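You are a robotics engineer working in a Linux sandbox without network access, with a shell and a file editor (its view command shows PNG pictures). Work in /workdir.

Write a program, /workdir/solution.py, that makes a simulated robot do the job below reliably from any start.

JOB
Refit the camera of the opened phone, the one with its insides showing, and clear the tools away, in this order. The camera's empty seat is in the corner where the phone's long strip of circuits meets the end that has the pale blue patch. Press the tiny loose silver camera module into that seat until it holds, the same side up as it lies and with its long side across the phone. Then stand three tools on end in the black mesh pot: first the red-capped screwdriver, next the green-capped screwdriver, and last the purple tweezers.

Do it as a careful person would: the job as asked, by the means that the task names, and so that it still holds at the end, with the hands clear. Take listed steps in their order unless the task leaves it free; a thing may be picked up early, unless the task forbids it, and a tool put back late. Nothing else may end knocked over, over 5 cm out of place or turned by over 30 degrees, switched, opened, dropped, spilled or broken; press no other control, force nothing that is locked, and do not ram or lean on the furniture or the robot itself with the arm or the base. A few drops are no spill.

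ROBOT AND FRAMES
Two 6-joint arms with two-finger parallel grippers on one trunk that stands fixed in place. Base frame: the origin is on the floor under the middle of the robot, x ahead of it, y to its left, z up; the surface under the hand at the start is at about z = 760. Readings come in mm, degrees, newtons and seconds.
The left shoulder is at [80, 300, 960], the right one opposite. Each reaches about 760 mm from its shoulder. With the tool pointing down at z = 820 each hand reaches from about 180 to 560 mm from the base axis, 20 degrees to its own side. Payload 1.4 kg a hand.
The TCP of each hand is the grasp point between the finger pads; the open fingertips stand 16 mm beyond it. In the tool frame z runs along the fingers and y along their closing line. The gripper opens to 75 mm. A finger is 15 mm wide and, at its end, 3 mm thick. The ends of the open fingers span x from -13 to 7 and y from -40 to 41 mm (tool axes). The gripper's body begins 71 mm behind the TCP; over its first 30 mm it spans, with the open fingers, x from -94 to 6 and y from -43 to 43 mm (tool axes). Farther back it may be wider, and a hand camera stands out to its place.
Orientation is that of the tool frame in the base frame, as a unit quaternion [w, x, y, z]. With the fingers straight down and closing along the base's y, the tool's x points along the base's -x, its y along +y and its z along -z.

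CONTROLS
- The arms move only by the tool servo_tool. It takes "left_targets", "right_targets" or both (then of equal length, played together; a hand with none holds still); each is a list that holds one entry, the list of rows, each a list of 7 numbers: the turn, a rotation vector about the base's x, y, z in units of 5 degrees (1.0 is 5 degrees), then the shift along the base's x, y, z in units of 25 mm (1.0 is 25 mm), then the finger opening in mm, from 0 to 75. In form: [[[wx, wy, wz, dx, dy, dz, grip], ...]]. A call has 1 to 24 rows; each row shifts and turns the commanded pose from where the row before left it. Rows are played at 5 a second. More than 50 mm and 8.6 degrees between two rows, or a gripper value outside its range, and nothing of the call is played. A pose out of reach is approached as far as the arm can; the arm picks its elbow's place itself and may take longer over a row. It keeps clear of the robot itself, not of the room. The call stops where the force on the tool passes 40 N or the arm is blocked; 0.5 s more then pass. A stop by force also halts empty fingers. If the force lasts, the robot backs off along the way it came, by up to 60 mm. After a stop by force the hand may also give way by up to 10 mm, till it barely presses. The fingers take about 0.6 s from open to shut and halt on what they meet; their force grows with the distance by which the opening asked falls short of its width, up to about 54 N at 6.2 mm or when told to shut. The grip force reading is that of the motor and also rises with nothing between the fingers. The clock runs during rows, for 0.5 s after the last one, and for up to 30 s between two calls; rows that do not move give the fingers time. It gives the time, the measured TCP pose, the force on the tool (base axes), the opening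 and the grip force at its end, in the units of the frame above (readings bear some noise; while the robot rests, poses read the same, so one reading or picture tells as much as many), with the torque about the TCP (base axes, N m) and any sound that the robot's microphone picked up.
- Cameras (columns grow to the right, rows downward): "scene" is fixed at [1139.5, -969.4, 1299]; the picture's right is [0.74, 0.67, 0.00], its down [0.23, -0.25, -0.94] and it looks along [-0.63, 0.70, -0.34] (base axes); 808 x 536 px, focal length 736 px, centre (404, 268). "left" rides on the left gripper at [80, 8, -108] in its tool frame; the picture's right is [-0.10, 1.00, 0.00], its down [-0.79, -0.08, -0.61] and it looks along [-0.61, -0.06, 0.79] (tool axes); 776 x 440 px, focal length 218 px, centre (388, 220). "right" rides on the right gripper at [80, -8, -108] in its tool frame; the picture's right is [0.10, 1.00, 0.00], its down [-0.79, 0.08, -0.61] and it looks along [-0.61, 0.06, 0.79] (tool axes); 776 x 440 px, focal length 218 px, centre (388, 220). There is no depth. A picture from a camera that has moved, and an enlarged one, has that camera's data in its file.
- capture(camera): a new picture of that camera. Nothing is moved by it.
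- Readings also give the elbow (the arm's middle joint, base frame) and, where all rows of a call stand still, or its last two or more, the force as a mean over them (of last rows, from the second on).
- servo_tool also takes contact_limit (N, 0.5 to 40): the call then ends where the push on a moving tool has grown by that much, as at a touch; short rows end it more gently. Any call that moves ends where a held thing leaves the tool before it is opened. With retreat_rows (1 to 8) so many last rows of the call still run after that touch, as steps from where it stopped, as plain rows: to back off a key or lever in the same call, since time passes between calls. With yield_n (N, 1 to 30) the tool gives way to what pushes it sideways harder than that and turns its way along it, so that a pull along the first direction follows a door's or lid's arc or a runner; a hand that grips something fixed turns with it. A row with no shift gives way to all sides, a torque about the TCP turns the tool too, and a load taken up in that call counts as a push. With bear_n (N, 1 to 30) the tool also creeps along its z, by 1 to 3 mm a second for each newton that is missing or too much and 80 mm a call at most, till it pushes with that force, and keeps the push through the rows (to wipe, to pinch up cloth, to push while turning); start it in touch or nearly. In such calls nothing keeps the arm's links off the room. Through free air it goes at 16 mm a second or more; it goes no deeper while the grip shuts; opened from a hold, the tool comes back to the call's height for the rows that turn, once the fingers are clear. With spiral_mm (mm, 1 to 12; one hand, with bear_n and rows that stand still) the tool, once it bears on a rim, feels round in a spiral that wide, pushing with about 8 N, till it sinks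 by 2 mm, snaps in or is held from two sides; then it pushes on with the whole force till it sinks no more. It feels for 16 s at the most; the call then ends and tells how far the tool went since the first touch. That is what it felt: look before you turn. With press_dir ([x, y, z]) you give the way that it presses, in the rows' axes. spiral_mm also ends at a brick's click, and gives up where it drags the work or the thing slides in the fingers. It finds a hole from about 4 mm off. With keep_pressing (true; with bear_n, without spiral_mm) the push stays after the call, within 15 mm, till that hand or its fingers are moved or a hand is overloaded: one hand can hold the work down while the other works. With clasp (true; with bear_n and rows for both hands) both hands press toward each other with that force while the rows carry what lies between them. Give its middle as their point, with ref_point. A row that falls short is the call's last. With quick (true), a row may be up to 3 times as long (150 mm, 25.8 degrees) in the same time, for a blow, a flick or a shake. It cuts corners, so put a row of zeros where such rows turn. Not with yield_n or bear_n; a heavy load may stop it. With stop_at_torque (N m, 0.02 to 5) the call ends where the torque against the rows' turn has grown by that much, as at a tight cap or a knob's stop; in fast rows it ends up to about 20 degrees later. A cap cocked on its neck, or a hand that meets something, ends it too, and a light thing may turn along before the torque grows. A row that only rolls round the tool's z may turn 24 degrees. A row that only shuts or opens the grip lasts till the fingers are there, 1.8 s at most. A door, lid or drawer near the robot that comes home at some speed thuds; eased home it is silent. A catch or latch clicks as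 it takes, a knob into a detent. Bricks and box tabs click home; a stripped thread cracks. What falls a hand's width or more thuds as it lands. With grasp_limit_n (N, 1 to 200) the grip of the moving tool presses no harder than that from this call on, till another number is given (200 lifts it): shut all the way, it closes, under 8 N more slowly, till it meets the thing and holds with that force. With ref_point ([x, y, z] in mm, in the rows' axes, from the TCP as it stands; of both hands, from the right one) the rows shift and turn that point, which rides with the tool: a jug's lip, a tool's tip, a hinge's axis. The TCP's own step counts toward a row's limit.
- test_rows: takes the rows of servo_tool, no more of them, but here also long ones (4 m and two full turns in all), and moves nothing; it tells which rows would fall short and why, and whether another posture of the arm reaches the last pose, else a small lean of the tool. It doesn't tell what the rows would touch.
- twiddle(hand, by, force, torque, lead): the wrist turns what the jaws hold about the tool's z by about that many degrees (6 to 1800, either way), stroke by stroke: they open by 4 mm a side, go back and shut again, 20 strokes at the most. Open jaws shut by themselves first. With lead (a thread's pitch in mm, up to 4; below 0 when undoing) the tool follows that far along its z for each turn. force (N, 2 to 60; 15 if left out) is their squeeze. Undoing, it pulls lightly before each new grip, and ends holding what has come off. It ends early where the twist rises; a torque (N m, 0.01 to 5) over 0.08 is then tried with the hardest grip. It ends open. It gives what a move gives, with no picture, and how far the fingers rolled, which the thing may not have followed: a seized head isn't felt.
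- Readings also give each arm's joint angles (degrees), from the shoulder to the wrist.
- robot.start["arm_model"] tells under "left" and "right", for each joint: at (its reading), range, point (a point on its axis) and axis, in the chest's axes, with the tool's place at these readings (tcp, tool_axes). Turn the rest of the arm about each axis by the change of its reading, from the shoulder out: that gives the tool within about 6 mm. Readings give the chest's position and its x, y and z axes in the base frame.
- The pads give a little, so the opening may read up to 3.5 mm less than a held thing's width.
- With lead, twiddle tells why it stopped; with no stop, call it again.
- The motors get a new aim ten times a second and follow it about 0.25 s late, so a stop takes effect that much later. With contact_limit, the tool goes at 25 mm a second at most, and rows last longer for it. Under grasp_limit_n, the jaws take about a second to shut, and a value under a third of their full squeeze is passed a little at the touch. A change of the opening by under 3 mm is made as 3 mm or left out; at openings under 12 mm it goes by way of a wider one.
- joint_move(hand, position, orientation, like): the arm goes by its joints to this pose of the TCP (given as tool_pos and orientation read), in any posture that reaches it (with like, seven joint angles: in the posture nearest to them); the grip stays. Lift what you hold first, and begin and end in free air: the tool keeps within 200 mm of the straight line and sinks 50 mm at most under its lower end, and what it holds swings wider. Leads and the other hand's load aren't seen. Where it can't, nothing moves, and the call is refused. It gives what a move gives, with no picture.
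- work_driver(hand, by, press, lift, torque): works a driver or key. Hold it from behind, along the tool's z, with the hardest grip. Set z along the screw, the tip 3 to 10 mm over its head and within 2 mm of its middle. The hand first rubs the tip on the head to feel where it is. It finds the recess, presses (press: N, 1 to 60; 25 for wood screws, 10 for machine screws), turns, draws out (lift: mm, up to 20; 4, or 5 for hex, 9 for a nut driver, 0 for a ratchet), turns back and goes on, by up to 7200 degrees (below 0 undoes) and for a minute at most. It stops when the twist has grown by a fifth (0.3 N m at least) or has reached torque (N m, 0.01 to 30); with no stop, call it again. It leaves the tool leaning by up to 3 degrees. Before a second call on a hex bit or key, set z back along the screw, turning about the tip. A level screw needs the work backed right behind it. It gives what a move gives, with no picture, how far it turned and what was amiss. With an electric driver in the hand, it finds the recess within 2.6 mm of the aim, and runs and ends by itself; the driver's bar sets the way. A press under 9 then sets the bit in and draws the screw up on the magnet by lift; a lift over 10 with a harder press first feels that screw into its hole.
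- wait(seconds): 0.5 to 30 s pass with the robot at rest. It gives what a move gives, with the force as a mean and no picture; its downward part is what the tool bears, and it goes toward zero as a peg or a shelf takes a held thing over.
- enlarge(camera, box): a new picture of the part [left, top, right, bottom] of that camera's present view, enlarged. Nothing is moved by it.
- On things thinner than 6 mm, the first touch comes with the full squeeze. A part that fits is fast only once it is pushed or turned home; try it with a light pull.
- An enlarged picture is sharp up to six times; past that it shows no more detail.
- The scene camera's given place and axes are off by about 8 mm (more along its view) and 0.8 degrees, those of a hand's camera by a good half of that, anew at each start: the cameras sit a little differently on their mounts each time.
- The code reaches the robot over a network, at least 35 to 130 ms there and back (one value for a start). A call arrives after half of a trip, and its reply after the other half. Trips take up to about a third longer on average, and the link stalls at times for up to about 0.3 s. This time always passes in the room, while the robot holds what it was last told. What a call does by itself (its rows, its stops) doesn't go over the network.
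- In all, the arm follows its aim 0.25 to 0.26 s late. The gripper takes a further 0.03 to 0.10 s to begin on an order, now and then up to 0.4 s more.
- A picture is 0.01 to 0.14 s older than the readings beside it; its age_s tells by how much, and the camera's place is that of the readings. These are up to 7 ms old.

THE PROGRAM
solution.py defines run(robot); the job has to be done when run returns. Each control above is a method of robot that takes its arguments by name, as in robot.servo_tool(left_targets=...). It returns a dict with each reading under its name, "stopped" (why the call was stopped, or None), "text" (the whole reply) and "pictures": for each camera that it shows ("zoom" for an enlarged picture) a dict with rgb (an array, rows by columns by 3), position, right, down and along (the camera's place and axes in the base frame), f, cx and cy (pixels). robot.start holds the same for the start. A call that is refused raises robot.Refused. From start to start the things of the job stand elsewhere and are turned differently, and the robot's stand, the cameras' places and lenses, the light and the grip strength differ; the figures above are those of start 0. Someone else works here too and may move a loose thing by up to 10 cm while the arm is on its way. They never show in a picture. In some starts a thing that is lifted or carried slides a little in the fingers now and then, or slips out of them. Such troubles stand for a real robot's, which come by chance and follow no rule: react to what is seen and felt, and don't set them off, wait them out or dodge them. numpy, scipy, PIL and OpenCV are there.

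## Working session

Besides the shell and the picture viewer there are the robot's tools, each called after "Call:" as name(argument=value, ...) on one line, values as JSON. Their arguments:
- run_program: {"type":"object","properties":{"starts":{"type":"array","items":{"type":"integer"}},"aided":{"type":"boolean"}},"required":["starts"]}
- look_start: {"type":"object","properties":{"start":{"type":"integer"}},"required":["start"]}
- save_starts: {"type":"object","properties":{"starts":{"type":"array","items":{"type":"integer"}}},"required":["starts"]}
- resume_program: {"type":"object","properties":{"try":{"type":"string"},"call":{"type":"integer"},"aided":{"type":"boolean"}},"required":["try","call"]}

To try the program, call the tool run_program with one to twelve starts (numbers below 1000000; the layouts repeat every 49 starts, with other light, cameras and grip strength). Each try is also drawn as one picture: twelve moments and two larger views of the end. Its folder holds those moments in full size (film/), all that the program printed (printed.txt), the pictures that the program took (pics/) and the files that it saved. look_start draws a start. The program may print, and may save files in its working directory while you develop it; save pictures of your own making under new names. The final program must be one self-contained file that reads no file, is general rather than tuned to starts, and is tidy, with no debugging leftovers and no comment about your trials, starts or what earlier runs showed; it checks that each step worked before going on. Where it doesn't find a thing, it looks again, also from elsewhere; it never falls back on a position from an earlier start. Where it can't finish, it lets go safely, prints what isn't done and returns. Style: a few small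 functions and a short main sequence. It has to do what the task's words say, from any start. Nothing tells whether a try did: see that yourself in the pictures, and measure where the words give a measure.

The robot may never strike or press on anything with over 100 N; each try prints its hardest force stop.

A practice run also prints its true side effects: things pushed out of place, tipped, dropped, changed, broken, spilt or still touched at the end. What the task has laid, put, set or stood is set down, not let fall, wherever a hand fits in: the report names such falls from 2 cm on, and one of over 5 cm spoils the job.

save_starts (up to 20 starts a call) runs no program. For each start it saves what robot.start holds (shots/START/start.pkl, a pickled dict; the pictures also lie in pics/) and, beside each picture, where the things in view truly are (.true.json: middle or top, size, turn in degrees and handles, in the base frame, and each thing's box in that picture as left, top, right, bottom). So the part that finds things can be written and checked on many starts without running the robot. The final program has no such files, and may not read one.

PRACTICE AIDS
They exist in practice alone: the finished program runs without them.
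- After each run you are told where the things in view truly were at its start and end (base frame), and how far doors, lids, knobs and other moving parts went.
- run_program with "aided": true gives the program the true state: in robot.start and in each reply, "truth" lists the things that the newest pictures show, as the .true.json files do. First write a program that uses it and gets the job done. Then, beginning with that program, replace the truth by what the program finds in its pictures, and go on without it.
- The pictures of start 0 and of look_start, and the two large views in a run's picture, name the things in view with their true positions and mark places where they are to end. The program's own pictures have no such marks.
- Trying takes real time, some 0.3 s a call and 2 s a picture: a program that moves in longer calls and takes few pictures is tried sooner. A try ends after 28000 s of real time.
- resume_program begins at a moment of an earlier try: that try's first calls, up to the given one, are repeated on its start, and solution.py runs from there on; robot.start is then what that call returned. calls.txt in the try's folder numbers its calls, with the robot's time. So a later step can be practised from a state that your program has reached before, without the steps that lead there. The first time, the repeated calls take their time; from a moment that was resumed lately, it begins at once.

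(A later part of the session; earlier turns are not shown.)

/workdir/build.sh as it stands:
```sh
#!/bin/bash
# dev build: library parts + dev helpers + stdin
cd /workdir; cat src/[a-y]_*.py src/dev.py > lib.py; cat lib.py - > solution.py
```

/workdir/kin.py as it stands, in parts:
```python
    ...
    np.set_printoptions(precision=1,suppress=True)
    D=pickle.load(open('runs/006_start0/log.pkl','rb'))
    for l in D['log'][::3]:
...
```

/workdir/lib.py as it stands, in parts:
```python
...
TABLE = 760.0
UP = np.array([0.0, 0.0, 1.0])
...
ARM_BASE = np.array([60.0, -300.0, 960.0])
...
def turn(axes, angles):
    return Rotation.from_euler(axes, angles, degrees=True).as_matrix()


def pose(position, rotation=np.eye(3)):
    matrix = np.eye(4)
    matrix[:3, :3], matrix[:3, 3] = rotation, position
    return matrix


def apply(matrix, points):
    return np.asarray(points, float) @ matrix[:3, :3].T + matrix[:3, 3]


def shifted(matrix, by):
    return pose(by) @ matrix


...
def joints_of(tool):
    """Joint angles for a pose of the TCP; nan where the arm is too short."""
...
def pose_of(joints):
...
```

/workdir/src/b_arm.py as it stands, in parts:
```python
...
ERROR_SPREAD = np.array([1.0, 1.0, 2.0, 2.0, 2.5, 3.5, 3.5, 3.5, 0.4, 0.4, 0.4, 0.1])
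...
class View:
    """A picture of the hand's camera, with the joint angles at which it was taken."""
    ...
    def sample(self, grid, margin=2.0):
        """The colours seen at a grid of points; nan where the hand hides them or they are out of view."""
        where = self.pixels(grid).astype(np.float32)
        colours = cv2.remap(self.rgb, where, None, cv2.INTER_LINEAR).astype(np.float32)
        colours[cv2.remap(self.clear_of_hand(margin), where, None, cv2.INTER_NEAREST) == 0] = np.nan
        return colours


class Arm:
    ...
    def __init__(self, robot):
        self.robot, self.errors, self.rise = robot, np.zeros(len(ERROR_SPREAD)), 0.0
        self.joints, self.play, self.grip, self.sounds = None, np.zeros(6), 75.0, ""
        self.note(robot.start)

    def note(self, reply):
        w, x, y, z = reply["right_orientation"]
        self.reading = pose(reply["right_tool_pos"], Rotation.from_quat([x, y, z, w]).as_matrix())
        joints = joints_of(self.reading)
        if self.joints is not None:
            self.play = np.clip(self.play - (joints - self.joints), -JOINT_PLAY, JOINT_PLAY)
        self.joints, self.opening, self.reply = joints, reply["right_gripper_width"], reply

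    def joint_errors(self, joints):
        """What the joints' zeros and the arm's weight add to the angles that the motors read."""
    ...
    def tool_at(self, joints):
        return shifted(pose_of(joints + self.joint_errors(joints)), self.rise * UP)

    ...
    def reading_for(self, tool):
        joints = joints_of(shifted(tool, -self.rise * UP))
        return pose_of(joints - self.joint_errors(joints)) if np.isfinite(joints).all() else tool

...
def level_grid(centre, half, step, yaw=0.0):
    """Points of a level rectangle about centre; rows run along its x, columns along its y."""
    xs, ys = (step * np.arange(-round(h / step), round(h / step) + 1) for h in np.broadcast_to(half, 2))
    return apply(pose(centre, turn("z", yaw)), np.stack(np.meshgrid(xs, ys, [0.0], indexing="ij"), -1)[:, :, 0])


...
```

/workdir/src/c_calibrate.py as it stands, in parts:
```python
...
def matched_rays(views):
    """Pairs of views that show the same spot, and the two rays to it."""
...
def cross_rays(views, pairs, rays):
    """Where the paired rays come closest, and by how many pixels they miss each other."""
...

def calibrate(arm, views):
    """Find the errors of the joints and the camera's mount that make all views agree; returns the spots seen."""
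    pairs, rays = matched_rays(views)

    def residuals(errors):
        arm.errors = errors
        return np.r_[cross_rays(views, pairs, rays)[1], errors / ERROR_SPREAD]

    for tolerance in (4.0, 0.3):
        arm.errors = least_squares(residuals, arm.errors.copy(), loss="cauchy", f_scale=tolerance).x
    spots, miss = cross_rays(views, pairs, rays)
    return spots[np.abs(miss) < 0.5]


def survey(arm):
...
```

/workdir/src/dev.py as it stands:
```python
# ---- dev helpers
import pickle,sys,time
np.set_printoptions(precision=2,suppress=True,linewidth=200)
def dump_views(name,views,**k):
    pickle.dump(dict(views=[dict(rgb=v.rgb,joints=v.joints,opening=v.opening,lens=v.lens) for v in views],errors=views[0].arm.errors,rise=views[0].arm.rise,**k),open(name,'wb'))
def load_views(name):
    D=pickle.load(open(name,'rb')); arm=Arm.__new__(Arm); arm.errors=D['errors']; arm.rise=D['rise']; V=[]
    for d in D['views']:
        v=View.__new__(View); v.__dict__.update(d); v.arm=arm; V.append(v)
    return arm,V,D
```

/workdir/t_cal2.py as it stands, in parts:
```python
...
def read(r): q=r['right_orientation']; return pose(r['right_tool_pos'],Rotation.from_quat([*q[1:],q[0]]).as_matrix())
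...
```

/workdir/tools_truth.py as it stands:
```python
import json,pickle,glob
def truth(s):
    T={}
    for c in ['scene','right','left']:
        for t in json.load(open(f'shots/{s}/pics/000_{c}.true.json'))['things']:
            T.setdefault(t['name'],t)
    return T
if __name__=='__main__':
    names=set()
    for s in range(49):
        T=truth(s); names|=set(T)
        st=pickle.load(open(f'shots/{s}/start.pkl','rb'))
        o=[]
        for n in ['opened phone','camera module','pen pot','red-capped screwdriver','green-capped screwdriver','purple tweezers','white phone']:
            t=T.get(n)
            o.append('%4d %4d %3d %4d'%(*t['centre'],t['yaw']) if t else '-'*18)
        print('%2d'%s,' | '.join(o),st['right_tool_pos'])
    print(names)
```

```bash
cd /workdir; python3 - <<'E'
s=open('src/b_arm.py').read()
s=s.replace("self.robot, self.errors, self.rise = robot, np.zeros(len(ERROR_SPREAD)), 0.0","self.robot, self.errors, self.stand = robot, np.zeros(len(ERROR_SPREAD)), np.eye(4)")
s=s.replace("return shifted(pose_of(joints + self.joint_errors(joints)), self.rise * UP)","return self.stand @ pose_of(joints + self.joint_errors(joints))")
s=s.replace("joints_of(shifted(tool, -self.rise * UP))","joints_of(np.linalg.inv(self.stand) @ tool)")
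open('src/b_arm.py','w').write(s)
s=open('src/c_calibrate.py').read()
s=s.replace("""    return spots[np.abs(miss) < 0.5]
""","""    arm.stand = levelling(spots[np.abs(miss) < 0.5]) @ arm.stand
""").replace("; returns the spots seen.",".")
s=s.replace("def calibrate(",'''def levelling(spots):
    """The small tilt and lift of the arm's stand that put the spots, mostly on flat things, onto the bench."""
    def stand(x):
        return pose(ARM_BASE + x[2] * UP, turn("xy", x[:2])) @ pose(-ARM_BASE)

    x = np.zeros(3)
    for loss in ("soft_l1", "cauchy"):
        x = least_squares(lambda x: apply(stand(x), spots)[:, 2] - TABLE - 2.7, x, loss=loss, f_scale=2.0).x
    return stand(x)


def calibrate(''')
open('src/c_calibrate.py','w').write(s)
s=open('src/dev.py').read()
s=s.replace("rise=views[0].arm.rise","stand=views[0].arm.stand").replace("arm.rise=D['rise']","arm.stand=D.get('stand',np.eye(4))")
open('src/dev.py','w').write(s)
E
./build.sh </dev/null; cat > t_sur.py <<'E'
from lib import *
from tools_truth import truth
for s in [0,3,11,31,46,21]:
    arm,V,D=load_views(f'runs/009_start{s}/survey.pkl'); calibrate(arm,V[:12]); T=truth(s)
    dump_views(f'tmp/cal{s}.pkl',V)
    pr,ra=matched_rays(V[:12]); X,m=cross_rays(V,pr,ra); X=X[abs(m)<.5]
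    sh=np.array(T['red-capped screwdriver']['centre'])-[478,-267,766]
    print(s,Rotation.from_matrix(arm.stand[:3,:3]).as_rotvec(degrees=True),apply(arm.stand,ARM_BASE)-ARM_BASE,end=' ')
    for n,c,rad in [('phone',np.array(T['opened phone']['centre'])-sh,60),('battery(764)',[400,-555],35),('wrap',[616,-370],30),('card',[463,-310],40),('picks',[755,-215],40),('batt2',[770,-100],40)]:
        m=np.linalg.norm(X[:,:2]-c[:2]-sh[:2],axis=1)<rad
        if m.sum()>2: print(n,m.sum(),np.median(X[m,2]).round(1),end=' | ')
    print()
E
python3 t_sur.py; cat > t_phone.py <<'E'
from lib import *
import warnings; warnings.simplefilter('ignore')
arm,V,D=load_views('tmp/cal0.pkl')
L=pickle.load(open('runs/006_start0/log.pkl','rb'))['log'][:15]
arm.joints=None; arm.play=np.zeros(6); Z=[]
for l in L:
    arm.note(l['r'])
    Z.append(View(arm,l['pic']))
pr,ra=matched_rays(Z[2::3]); X,m=cross_rays(Z[2::3],pr,ra); print(np.median(abs(m)),np.percentile(X[:,2],[10,50,90]))
g=level_grid([419,-161,763],[90,50],.2,144)
im=np.nan_to_num(np.nanmedian([v.sample(g) for v in Z[2::3]],0)).astype(np.uint8).transpose(1,0,2)[::-1].copy()
for x in range(-80,90,10): cv2.line(im,((x+90)*5,0),((x+90)*5,12),(255,255,0)); cv2.putText(im,str(x),((x+90)*5-8,24),0,.35,(255,255,0))
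for y in range(-40,50,10): cv2.line(im,(0,(50-y)*5),(12,(50-y)*5),(255,255,0)); cv2.putText(im,str(y),(14,(50-y)*5+4),0,.35,(255,255,0))
cv2.imwrite('tmp/a.png',cv2.resize(im[...,::-1],None,fx=1.6,fy=1.6))
g=level_grid(np.array([419,-161,761])+turn('z',144)@[-68,20,0],[16,20],.1,144)
ims=[np.nan_to_num(v.sample(g)).astype(np.uint8).transpose(1,0,2)[::-1] for v in Z[1::3]]
cv2.imwrite('tmp/b.png',np.hstack(ims)[...,::-1])
E
python3 t_phone.py
```

```text
0 [-0.17 -2.02 -0.  ] [-0.    0.   -2.62] phone 385 762.8 | battery(764) 20 762.1 | wrap 63 762.0 | card 25 763.2 | 
3 [-0.05 -1.51 -0.  ] [-0.    0.   -7.71] phone 275 762.6 | battery(764) 42 765.7 | wrap 31 762.7 | card 16 763.7 | 
11 [-0.19 -0.99 -0.  ] [ 0.    0.   -1.14] phone 139 762.7 | wrap 60 763.0 | card 3 759.6 | picks 3 764.2 | batt2 16 764.7 | 
31 [ 0.07 -1.28  0.  ] [0.   0.   0.06] phone 64 763.1 | wrap 280 762.7 | card 9 766.0 | picks 13 761.7 | batt2 35 763.2 | 
46 [-0.19 -0.53 -0.  ] [ 0.    0.   -0.65] phone 121 762.7 | battery(764) 3 764.9 | wrap 103 762.6 | card 24 764.8 | picks 4 757.0 | batt2 26 763.3 | 
21 [ 0.25 -1.52  0.  ] [-0.    0.   -1.85] phone 252 762.8 | wrap 48 764.9 | card 23 763.7 | picks 5 764.7 | Traceback (most recent call last):
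  File "/workdir/t_phone.py", line 9, in <module>
    pr,ra=matched_rays(Z[2::3]); X,m=cross_rays(Z[2::3],pr,ra); print(np.median(abs(m)),np.percentile(X[:,2],[10,50,90]))
          ~~~~~~~~~~~~^^^^^^^^^
  File "/workdir/lib.py", line 263, in matched_rays
    raise Failed("the camera shows too little of the bench")
lib.Failed: the camera shows too little of the bench
```

View /workdir/tmp/a.png

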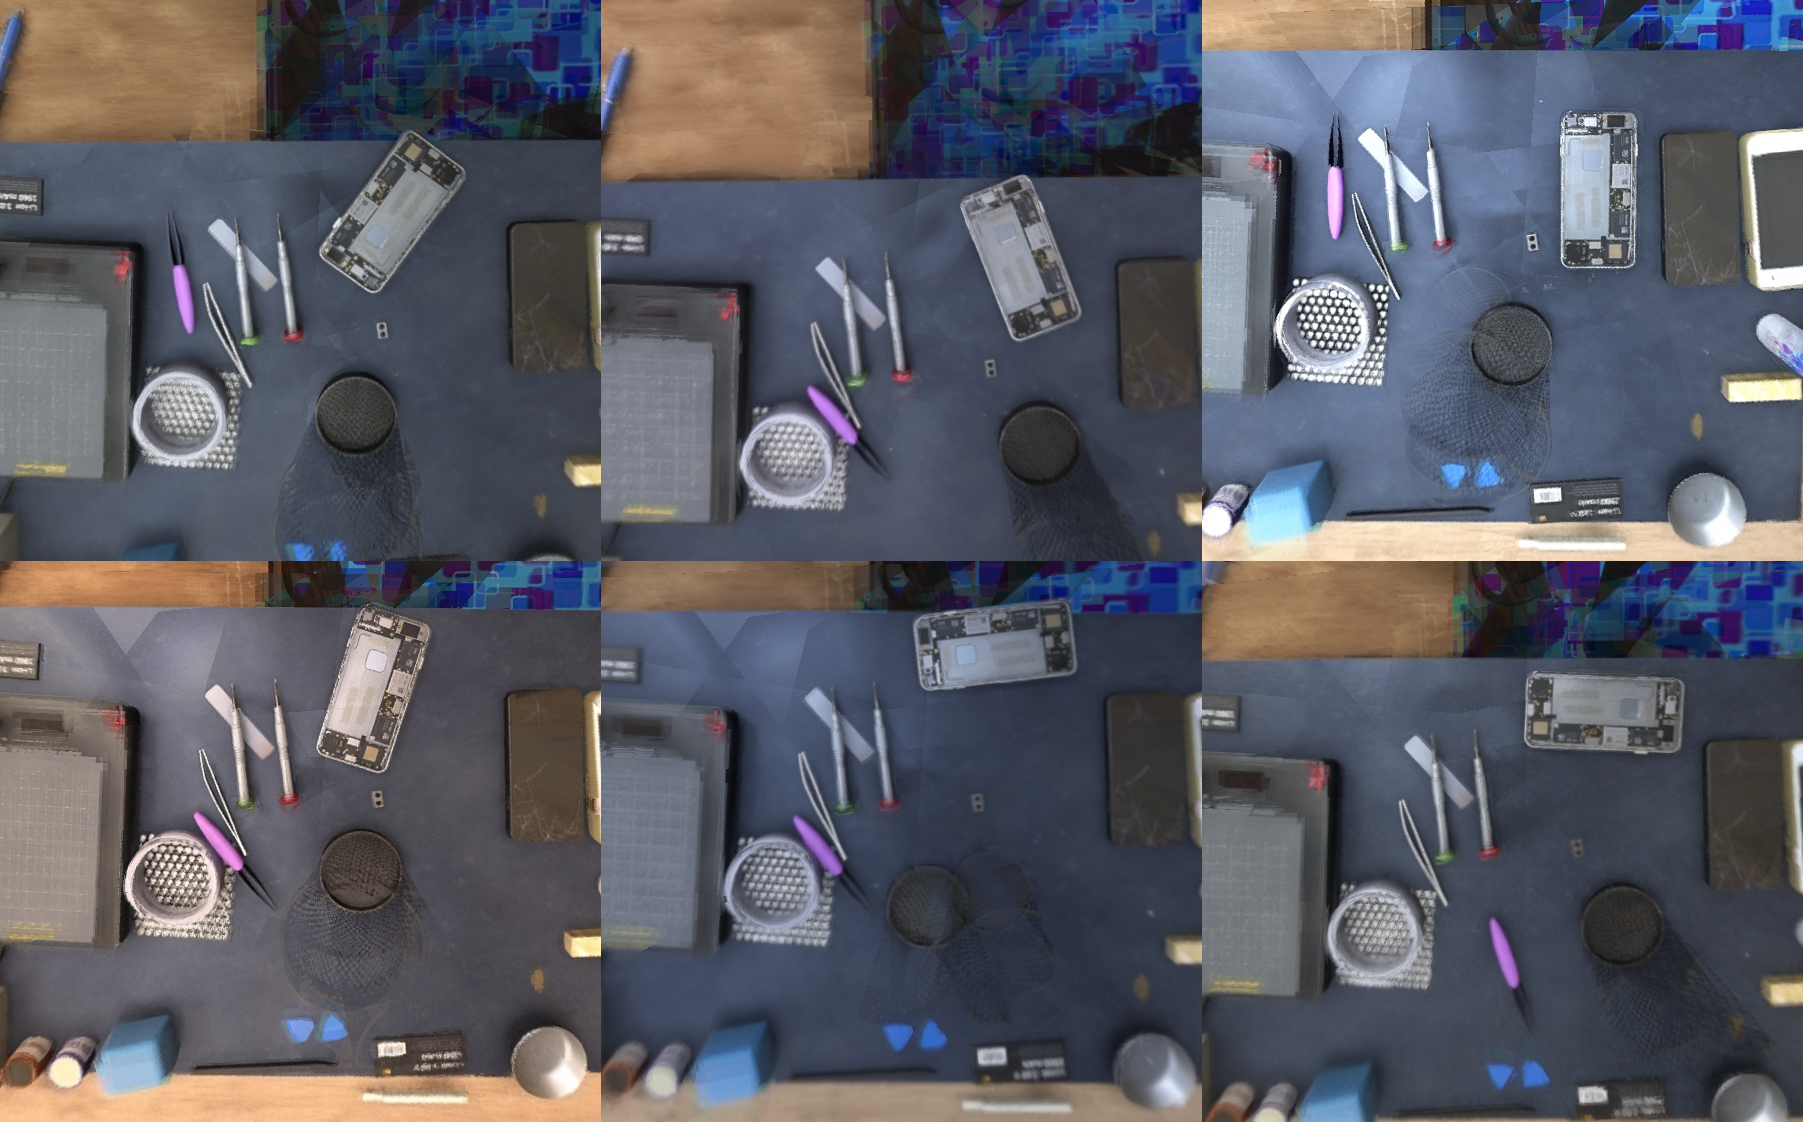

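View /workdir/tmp/b.png

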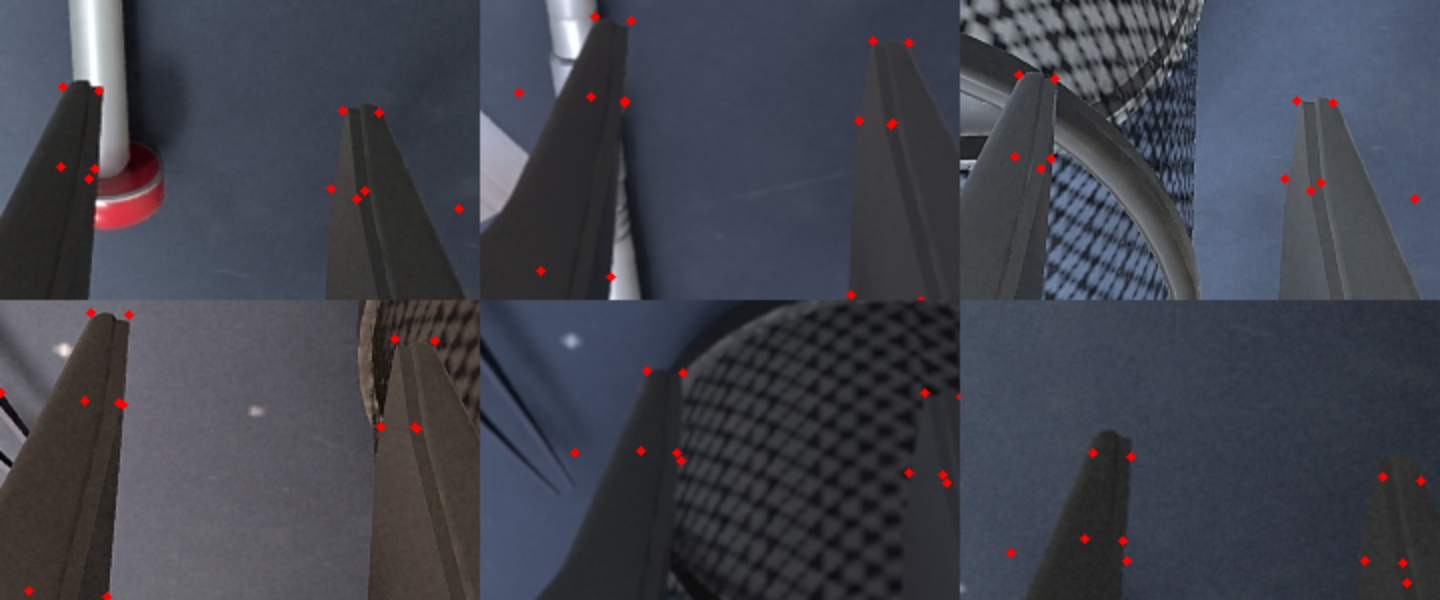

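```bash
cd /workdir
rm tmp/a.png tmp/b.png; sed -i '/^pr,ra=/d' t_phone.py; python3 t_phone.py && python3 -c "
import cv2,numpy as np
a=cv2.imread('tmp/a.png');b=cv2.imread('tmp/b.png'); b=cv2.resize(b,(a.shape[1],b.shape[0]*a.shape[1]//b.shape[1])); cv2.imwrite('tmp/a.png',np.vstack([a,b]))"
```

```text
(no output)
```

View /workdir/tmp/a.png

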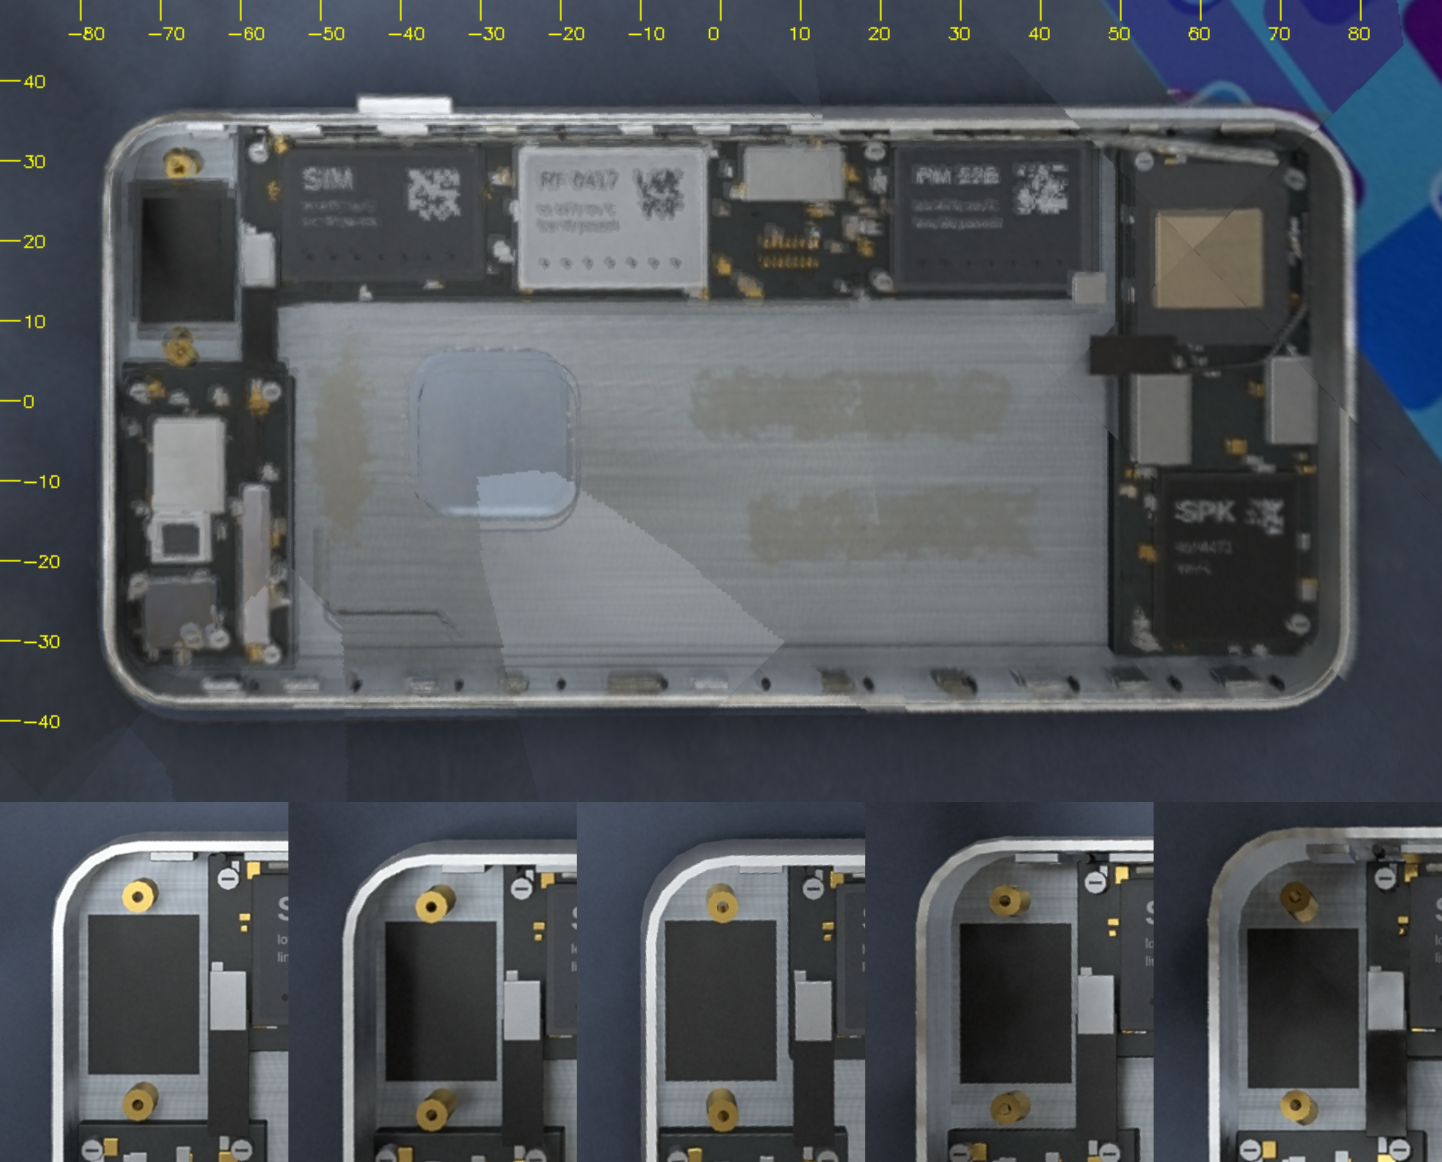

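```bash
cd /workdir; ls; cat build.sh; cat src/a_geometry.py src/b_arm.py
```

```text
ba.py
build.sh
devlib.py
fit.py
kin.py
lib.py
mk.sh
pics
runs
shots
solution.py
src
start0
t_cal.py
t_cal2.py
t_phone.py
t_sur.py
t_tilt.py
tmp
tools_truth.py
#!/bin/bash
# dev build: library parts + dev helpers + stdin
cd /workdir; cat src/[a-y]_*.py src/dev.py > lib.py; cat lib.py - > solution.py
"""Refit the phone's camera module, then stand three tools in the mesh pot (right arm only).

Poses are 4 x 4 matrices in the base frame (mm); angles are in degrees.
"""
import cv2
import numpy as np
from scipy.optimize import least_squares
from scipy.spatial.transform import Rotation

TABLE = 760.0
UP = np.array([0.0, 0.0, 1.0])

# The arm: base of the first joint, link lengths, wrist centre to TCP, joint ranges.
ARM_BASE = np.array([60.0, -300.0, 960.0])
SHOULDER, UPPER_ARM, FOREARM, WRIST, ELBOW_ZERO = 20.0, 264.0, 252.3, 74.0, 13.75
WRIST_TO_TCP = np.array([44.0, 0.0, 166.4])
JOINT_RANGE = np.array([[-148, -88, 20, -88, 2, -118], [173, 118, 175, 88, 178, 118]])


class Failed(Exception):
    """A step did not work."""


# ---------------------------------------------------------------- geometry

def turn(axes, angles):
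    return Rotation.from_euler(axes, angles, degrees=True).as_matrix()


def pose(position, rotation=np.eye(3)):
    matrix = np.eye(4)
    matrix[:3, :3], matrix[:3, 3] = rotation, position
    return matrix


def apply(matrix, points):
    return np.asarray(points, float) @ matrix[:3, :3].T + matrix[:3, 3]


def shifted(matrix, by):
    return pose(by) @ matrix


def pointing(yaw=0.0, pitch=0.0, lean=0.0):
    """Fingers down, then pitched forward (away from the camera), leant sideways and turned by yaw."""
    return turn("ZXY", [yaw, lean, 180 - pitch])


def joints_of(tool):
    """Joint angles for a pose of the TCP; nan where the arm is too short."""
    x, _, z = tool[:3, :3].T
    wrist = apply(tool, -WRIST_TO_TCP) - ARM_BASE
    swing = np.arctan2(wrist[1], wrist[0])
    out, side = np.array([np.cos(swing), np.sin(swing), 0]), np.array([-np.sin(swing), np.cos(swing), 0])
    pitch = np.arctan2(z @ out, -z[2])
    reach = wrist @ out - SHOULDER - WRIST * np.sin(pitch)
    height = wrist[2] + WRIST * np.cos(pitch)
    cos_bend = (reach ** 2 + height ** 2 - UPPER_ARM ** 2 - FOREARM ** 2) / (2 * UPPER_ARM * FOREARM)
    bend = np.arccos(cos_bend) if abs(cos_bend) <= 1 else np.nan
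    lift = np.pi / 2 - np.arctan2(height, reach) - np.arctan2(FOREARM * np.sin(bend), UPPER_ARM + FOREARM * np.cos(bend))
    elbow = bend + np.radians(ELBOW_ZERO)
    back = -out * np.cos(pitch) - UP * np.sin(pitch)
    roll = np.arctan2(np.cross(back, x) @ z, back @ x)
    return np.degrees([swing, lift, elbow, np.pi - lift - elbow - pitch, np.arccos(z @ side), roll])


def pose_of(joints):
    swing, lift, elbow, flex, side, roll = joints
    pitch = 180 - lift - elbow - flex
    wrist = (turn("y", lift) @ UP * UPPER_ARM + turn("y", lift + elbow - ELBOW_ZERO) @ UP * FOREARM
             - turn("y", -pitch) @ UP * WRIST + [SHOULDER, 0, 0])
    rotation = turn("ZY", [swing, 180 - pitch]) @ turn("XZ", [side - 90, roll])
    return pose(ARM_BASE + turn("z", swing) @ wrist + rotation @ WRIST_TO_TCP, rotation)


def reachable(tool, margin=2.0):
    joints = joints_of(tool)
    return bool(np.all(joints > JOINT_RANGE[0] + margin) and np.all(joints < JOINT_RANGE[1] - margin))

# ---------------------------------------------------------------- the arm and its camera

CAMERA_MOUNT = pose([79.8, -7.7, -107.8], turn("ZYX", [84.4, 0.0, -37.7]))
JOINT_PLAY = np.array([0.16, 0.03, 0.01, 0.01, 0.05, 0.035])
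# Spread of the errors that calibrate() finds: five joint zeros, camera shift, camera turn, wrist sag.
ERROR_SPREAD = np.array([1.0, 1.0, 2.0, 2.0, 2.5, 3.5, 3.5, 3.5, 0.4, 0.4, 0.4, 0.1])


def hand_parts(opening):
    """Corners of the hand's convex parts in the tool frame: fingers, finger roots, body, motor, camera."""
    def prism(outline, side):
        return [(x, side * (opening / 2 + y), z) for x, z, thick in outline for y in (0, thick)]

    def box(xs, ys, zs):
        return [(x, y, z) for x in xs for y in ys for z in zs]

    blade = [(5, 16, 3), (-3, 16, 3), (-13, 4, 6), (-52, -40, 18), (-52, -66, 26), (8, -66, 26), (7, 0, 8)]
    root = [(-52, -40, 18), (-92, -52, 26), (-92, -66, 26), (-52, -66, 26)]
    return [np.array(part, float) for part in (
        prism(blade, 1), prism(blade, -1), prism(root, 1), prism(root, -1), box((-94, 6), (-45, 45), (-90, -66)),
        box((-90, -12), (-32, 32), (-200, -90)), box((62, 102), (-24, 8), (-134, -94)))]


class View:
    """A picture of the hand's camera, with the joint angles at which it was taken."""

    def __init__(self, arm, picture):
        self.arm, self.rgb, self.joints, self.opening = arm, picture["rgb"], arm.joints + arm.play, arm.opening
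        self.lens = np.array([[picture["f"], 0, picture["cx"] - 0.5], [0, picture["f"], picture["cy"] - 0.5], [0, 0, 1]])

    def camera(self):
        return self.arm.tool_at(self.joints) @ self.arm.mount()

    def pixels(self, points):
        seen = apply(np.linalg.inv(self.camera()), points) @ self.lens.T
        return seen[..., :2] / np.maximum(seen[..., 2:], 1e-3)

    def clear_of_hand(self, margin):
        mask = np.full(self.rgb.shape[:2], 255, np.uint8)
        for part in hand_parts(self.opening)[:-1]:
            part[:, 2] = np.maximum(part[:, 2], -140)
            corners = self.pixels(apply(self.arm.tool_at(self.joints), part))
            cv2.fillConvexPoly(mask, cv2.convexHull(corners.clip(-1e4, 1e4).astype(np.int32)), 0)
        return cv2.erode(mask, np.ones((3, 3)), iterations=max(1, round(margin * self.lens[0, 0] / 130)))

    def sample(self, grid, margin=2.0):
        """The colours seen at a grid of points; nan where the hand hides them or they are out of view."""
        where = self.pixels(grid).astype(np.float32)
        colours = cv2.remap(self.rgb, where, None, cv2.INTER_LINEAR).astype(np.float32)
        colours[cv2.remap(self.clear_of_hand(margin), where, None, cv2.INTER_NEAREST) == 0] = np.nan
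        return colours


class Arm:
    """The right arm, moved and read in true poses rather than in the motors' readings."""

    def __init__(self, robot):
        self.robot, self.errors, self.stand = robot, np.zeros(len(ERROR_SPREAD)), np.eye(4)
        self.joints, self.play, self.grip, self.sounds = None, np.zeros(6), 75.0, ""
        self.note(robot.start)

    def note(self, reply):
        w, x, y, z = reply["right_orientation"]
        self.reading = pose(reply["right_tool_pos"], Rotation.from_quat([x, y, z, w]).as_matrix())
        joints = joints_of(self.reading)
        if self.joints is not None:
            self.play = np.clip(self.play - (joints - self.joints), -JOINT_PLAY, JOINT_PLAY)
        self.joints, self.opening, self.reply = joints, reply["right_gripper_width"], reply

    def joint_errors(self, joints):
        """What the joints' zeros and the arm's weight add to the angles that the motors read."""
        _, lift, elbow, flex, side, _ = np.radians(joints)
        pitch = np.pi - lift - elbow - flex
        hand = np.sin(pitch) * (1.0 + 0.55 * np.sin(side))
        forearm = hand + 5.8 * np.sin(lift + elbow - np.radians(ELBOW_ZERO))
        sag = np.array([0, 0.04 * (forearm + 9.2 * np.sin(lift)), 0.02 * forearm,
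                        0.33 * hand + 0.1 * np.tanh(30 * hand), 0.6 * np.cos(pitch) * np.cos(side), 0])
        return np.r_[0, self.errors[:5]] + sag * (1 + self.errors[11])

    def tool_at(self, joints):
        return self.stand @ pose_of(joints + self.joint_errors(joints))

    def tool(self):
        return self.tool_at(self.joints + self.play)

    def mount(self):
        return CAMERA_MOUNT @ pose(self.errors[5:8], turn("xyz", self.errors[8:11]))

    def reading_for(self, tool):
        joints = joints_of(np.linalg.inv(self.stand) @ tool)
        return pose_of(joints - self.joint_errors(joints)) if np.isfinite(joints).all() else tool

    def reaches(self, tool, margin=3.0):
        return reachable(self.reading_for(tool), margin)

    def play_rows(self, steps, **options):
        """Play steps of (turn in degrees, shift in mm); returns why the robot stopped, or None."""
        rows = [[*(step[:3] / 5), *(step[3:] / 25), self.grip] for step in np.array(steps, float)]
        for first in range(0, len(rows), 24):
            self.note(self.robot.servo_tool(right_targets=[np.array(rows[first:first + 24]).tolist()], **options))
            if self.reply["stopped"]:
                break
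        return self.reply["stopped"]

    def follow(self, readings, **options):
        steps = [np.r_[Rotation.from_matrix(b[:3, :3] @ a[:3, :3].T).as_rotvec(degrees=True), b[:3, 3] - a[:3, 3]]
                 for a, b in zip([self.reading] + readings, readings)]
        return self.play_rows(steps, **options)

    def move(self, tool, step=25.0, **options):
        """Go to a pose: the TCP on a straight line, the wrist turning by the way its joints allow."""
        goal = self.reading_for(tool)
        if not reachable(goal, 0.5):
            raise Failed("a pose is out of reach")
        first, last = self.joints, joints_of(goal)
        count = int(max(np.linalg.norm(goal[:3, 3] - self.reading[:3, 3]) / step, np.abs(last - first).sum() / 7)) + 1
        shares = np.arange(1, count + 1) / count
        by_joints = [pose_of(first + share * (last - first)) for share in shares]
        straight = [pose(self.reading[:3, 3] + share * (goal[:3, 3] - self.reading[:3, 3]), on_way[:3, :3])
                    for share, on_way in zip(shares, by_joints)]
        return self.follow(straight if all(reachable(on_way, 0.5) for on_way in straight) else by_joints, **options)

    def set_grip(self, opening, **options):
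        self.grip = float(opening)
        self.play_rows(np.zeros((3, 6)), **options)

    def look(self, at=None, zoom=1.0):
        """A picture from the hand's camera, enlarged about the point `at` if that is given."""
        if at is None:
            self.whole = View(self, self.robot.capture(camera="right")["pictures"]["right"])
            return self.whole
        whole = View(self, self.robot.start["pictures"]["right"])
        size = np.array(whole.rgb.shape[1::-1])
        corner = np.clip(whole.pixels(at) - size / zoom / 2, 0, size - size / zoom - 0.01)
        reply = self.robot.enlarge(camera="right", box=[*corner.tolist(), *(corner + size / zoom).tolist()])
        return View(self, reply["pictures"]["zoom"])


def level_grid(centre, half, step, yaw=0.0):
    """Points of a level rectangle about centre; rows run along its x, columns along its y."""
    xs, ys = (step * np.arange(-round(h / step), round(h / step) + 1) for h in np.broadcast_to(half, 2))
    return apply(pose(centre, turn("z", yaw)), np.stack(np.meshgrid(xs, ys, [0.0], indexing="ij"), -1)[:, :, 0])


def bench_grid(height, step=1.0):
    return level_grid([480, -250, TABLE + height], [280, 300], step)
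```

```bash
cd /workdir; cat src/c_calibrate.py src/dev.py; cat tools_truth.py; nproc; free -g
```

```text
# ---------------------------------------------------------------- calibration

# x, y, z, yaw, pitch, lean: views of the whole bench from well above the pot, with every joint turned both ways.
SURVEY = [(340, -330, 900, 0, -10, -15), (330, -170, 900, 0, 0, 15), (390, -120, 900, 80, 0, 0),
          (470, -150, 930, 20, 15, -20), (570, -150, 950, 15, 30, 0), (540, -230, 930, -60, 10, 20),
          (420, -230, 900, -80, 0, 0), (420, -260, 900, 0, 35, 0), (570, -330, 950, -10, 25, 15),
          (480, -390, 910, -60, 10, 0), (490, -300, 900, 70, 10, -10), (450, -250, 890, 0, 0, 0)]


def features(view):
    """SIFT features of the view seen from above: places on the bench, descriptors and rays in the camera."""
    grid = bench_grid(4.0)
    image = view.sample(grid, margin=12).mean(2)
    usable = cv2.erode(np.isfinite(image).astype(np.uint8), np.ones((9, 9)))
    sift = cv2.SIFT_create(1200, contrastThreshold=0.02, enable_precise_upscale=True)
    keys, descriptors = sift.detectAndCompute(np.nan_to_num(image).astype(np.uint8), usable)
    places = grid[0, 0] + np.array([(key.pt[1], key.pt[0], 0) for key in keys]).reshape(-1, 3)
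    return places[:, :2], descriptors, apply(np.linalg.inv(view.camera()), places)


def matched_rays(views):
    """Pairs of views that show the same spot, and the two rays to it."""
    found, pairs, rays = [features(view) for view in views], [], []
    for i, j in zip(*np.triu_indices(len(views), 1)):
        if min(len(found[i][0]), len(found[j][0])) < 15:
            continue
        nearest = cv2.BFMatcher().knnMatch(found[i][1], found[j][1], k=2)
        good = np.array([(a.queryIdx, a.trainIdx) for a, b in nearest if a.distance < 0.75 * b.distance])
        if len(good) < 12:
            continue
        good = good[cv2.findHomography(found[i][0][good[:, 0]], found[j][0][good[:, 1]], cv2.RANSAC, 2.5)[1][:, 0] > 0]
        if len(good) >= 12:
            pairs += [(i, j)] * len(good)
            rays += [(found[i][2][a], found[j][2][b]) for a, b in good]
    if len(pairs) < 200:
        raise Failed("the camera shows too little of the bench")
    return np.array(pairs), np.array(rays) / np.linalg.norm(rays, axis=2, keepdims=True)


def cross_rays(views, pairs, rays):
    """Where the paired rays come closest, and by how many pixels they miss each other."""
    cameras = np.array([view.camera() for view in views])[pairs]
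    a, b = np.einsum("nkij,nkj->kni", cameras[..., :3, :3], rays)
    base, normal = cameras[:, 1, :3, 3] - cameras[:, 0, :3, 3], np.cross(a, b)
    along = (np.cross(base, b) * normal).sum(1) / (normal ** 2).sum(1)
    miss = (normal * base).sum(1) / np.linalg.norm(np.c_[np.cross(a, base), np.cross(b, base)], axis=1)
    return cameras[:, 0, :3, 3] + a * along[:, None], miss * views[0].lens[0, 0]


def levelling(spots):
    """The small tilt and lift of the arm's stand that put the spots, mostly on flat things, onto the bench."""
    def stand(x):
        return pose(ARM_BASE + x[2] * UP, turn("xy", x[:2])) @ pose(-ARM_BASE)

    x = np.zeros(3)
    for loss in ("soft_l1", "cauchy"):
        x = least_squares(lambda x: apply(stand(x), spots)[:, 2] - TABLE - 2.7, x, loss=loss, f_scale=2.0).x
    return stand(x)


def calibrate(arm, views):
    """Find the errors of the joints and the camera's mount that make all views agree."""
    pairs, rays = matched_rays(views)

    def residuals(errors):
        arm.errors = errors
        return np.r_[cross_rays(views, pairs, rays)[1], errors / ERROR_SPREAD]

    for tolerance in (4.0, 0.3):
        arm.errors = least_squares(residuals, arm.errors.copy(), loss="cauchy", f_scale=tolerance).x
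    spots, miss = cross_rays(views, pairs, rays)
    arm.stand = levelling(spots[np.abs(miss) < 0.5]) @ arm.stand


def survey(arm):
    arm.set_grip(0)
    views = []
    for x, y, z, *angles in SURVEY:
        arm.move(pose([x, y, z], pointing(*angles)))
        views.append(arm.look())
    return views


# ---- dev helpers
import pickle,sys,time
np.set_printoptions(precision=2,suppress=True,linewidth=200)
def dump_views(name,views,**k):
    pickle.dump(dict(views=[dict(rgb=v.rgb,joints=v.joints,opening=v.opening,lens=v.lens) for v in views],errors=views[0].arm.errors,stand=views[0].arm.stand,**k),open(name,'wb'))
def load_views(name):
    D=pickle.load(open(name,'rb')); arm=Arm.__new__(Arm); arm.errors=D['errors']; arm.stand=D.get('stand',np.eye(4)); V=[]
    for d in D['views']:
        v=View.__new__(View); v.__dict__.update(d); v.arm=arm; V.append(v)
    return arm,V,D
import json,pickle,glob
def truth(s):
    T={}
    for c in ['scene','right','left']:
        for t in json.load(open(f'shots/{s}/pics/000_{c}.true.json'))['things']:
            T.setdefault(t['name'],t)
    return T
if __name__=='__main__':
    names=set()
    for s in range(49):
        T=truth(s); names|=set(T)
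        st=pickle.load(open(f'shots/{s}/start.pkl','rb'))
        o=[]
        for n in ['opened phone','camera module','pen pot','red-capped screwdriver','green-capped screwdriver','purple tweezers','white phone']:
            t=T.get(n)
            o.append('%4d %4d %3d %4d'%(*t['centre'],t['yaw']) if t else '-'*18)
        print('%2d'%s,' | '.join(o),st['right_tool_pos'])
    print(names)
2
               total        used        free      shared  buff/cache   available
Mem:               3           0           3           0           0           3
Swap:              0           0           0
```

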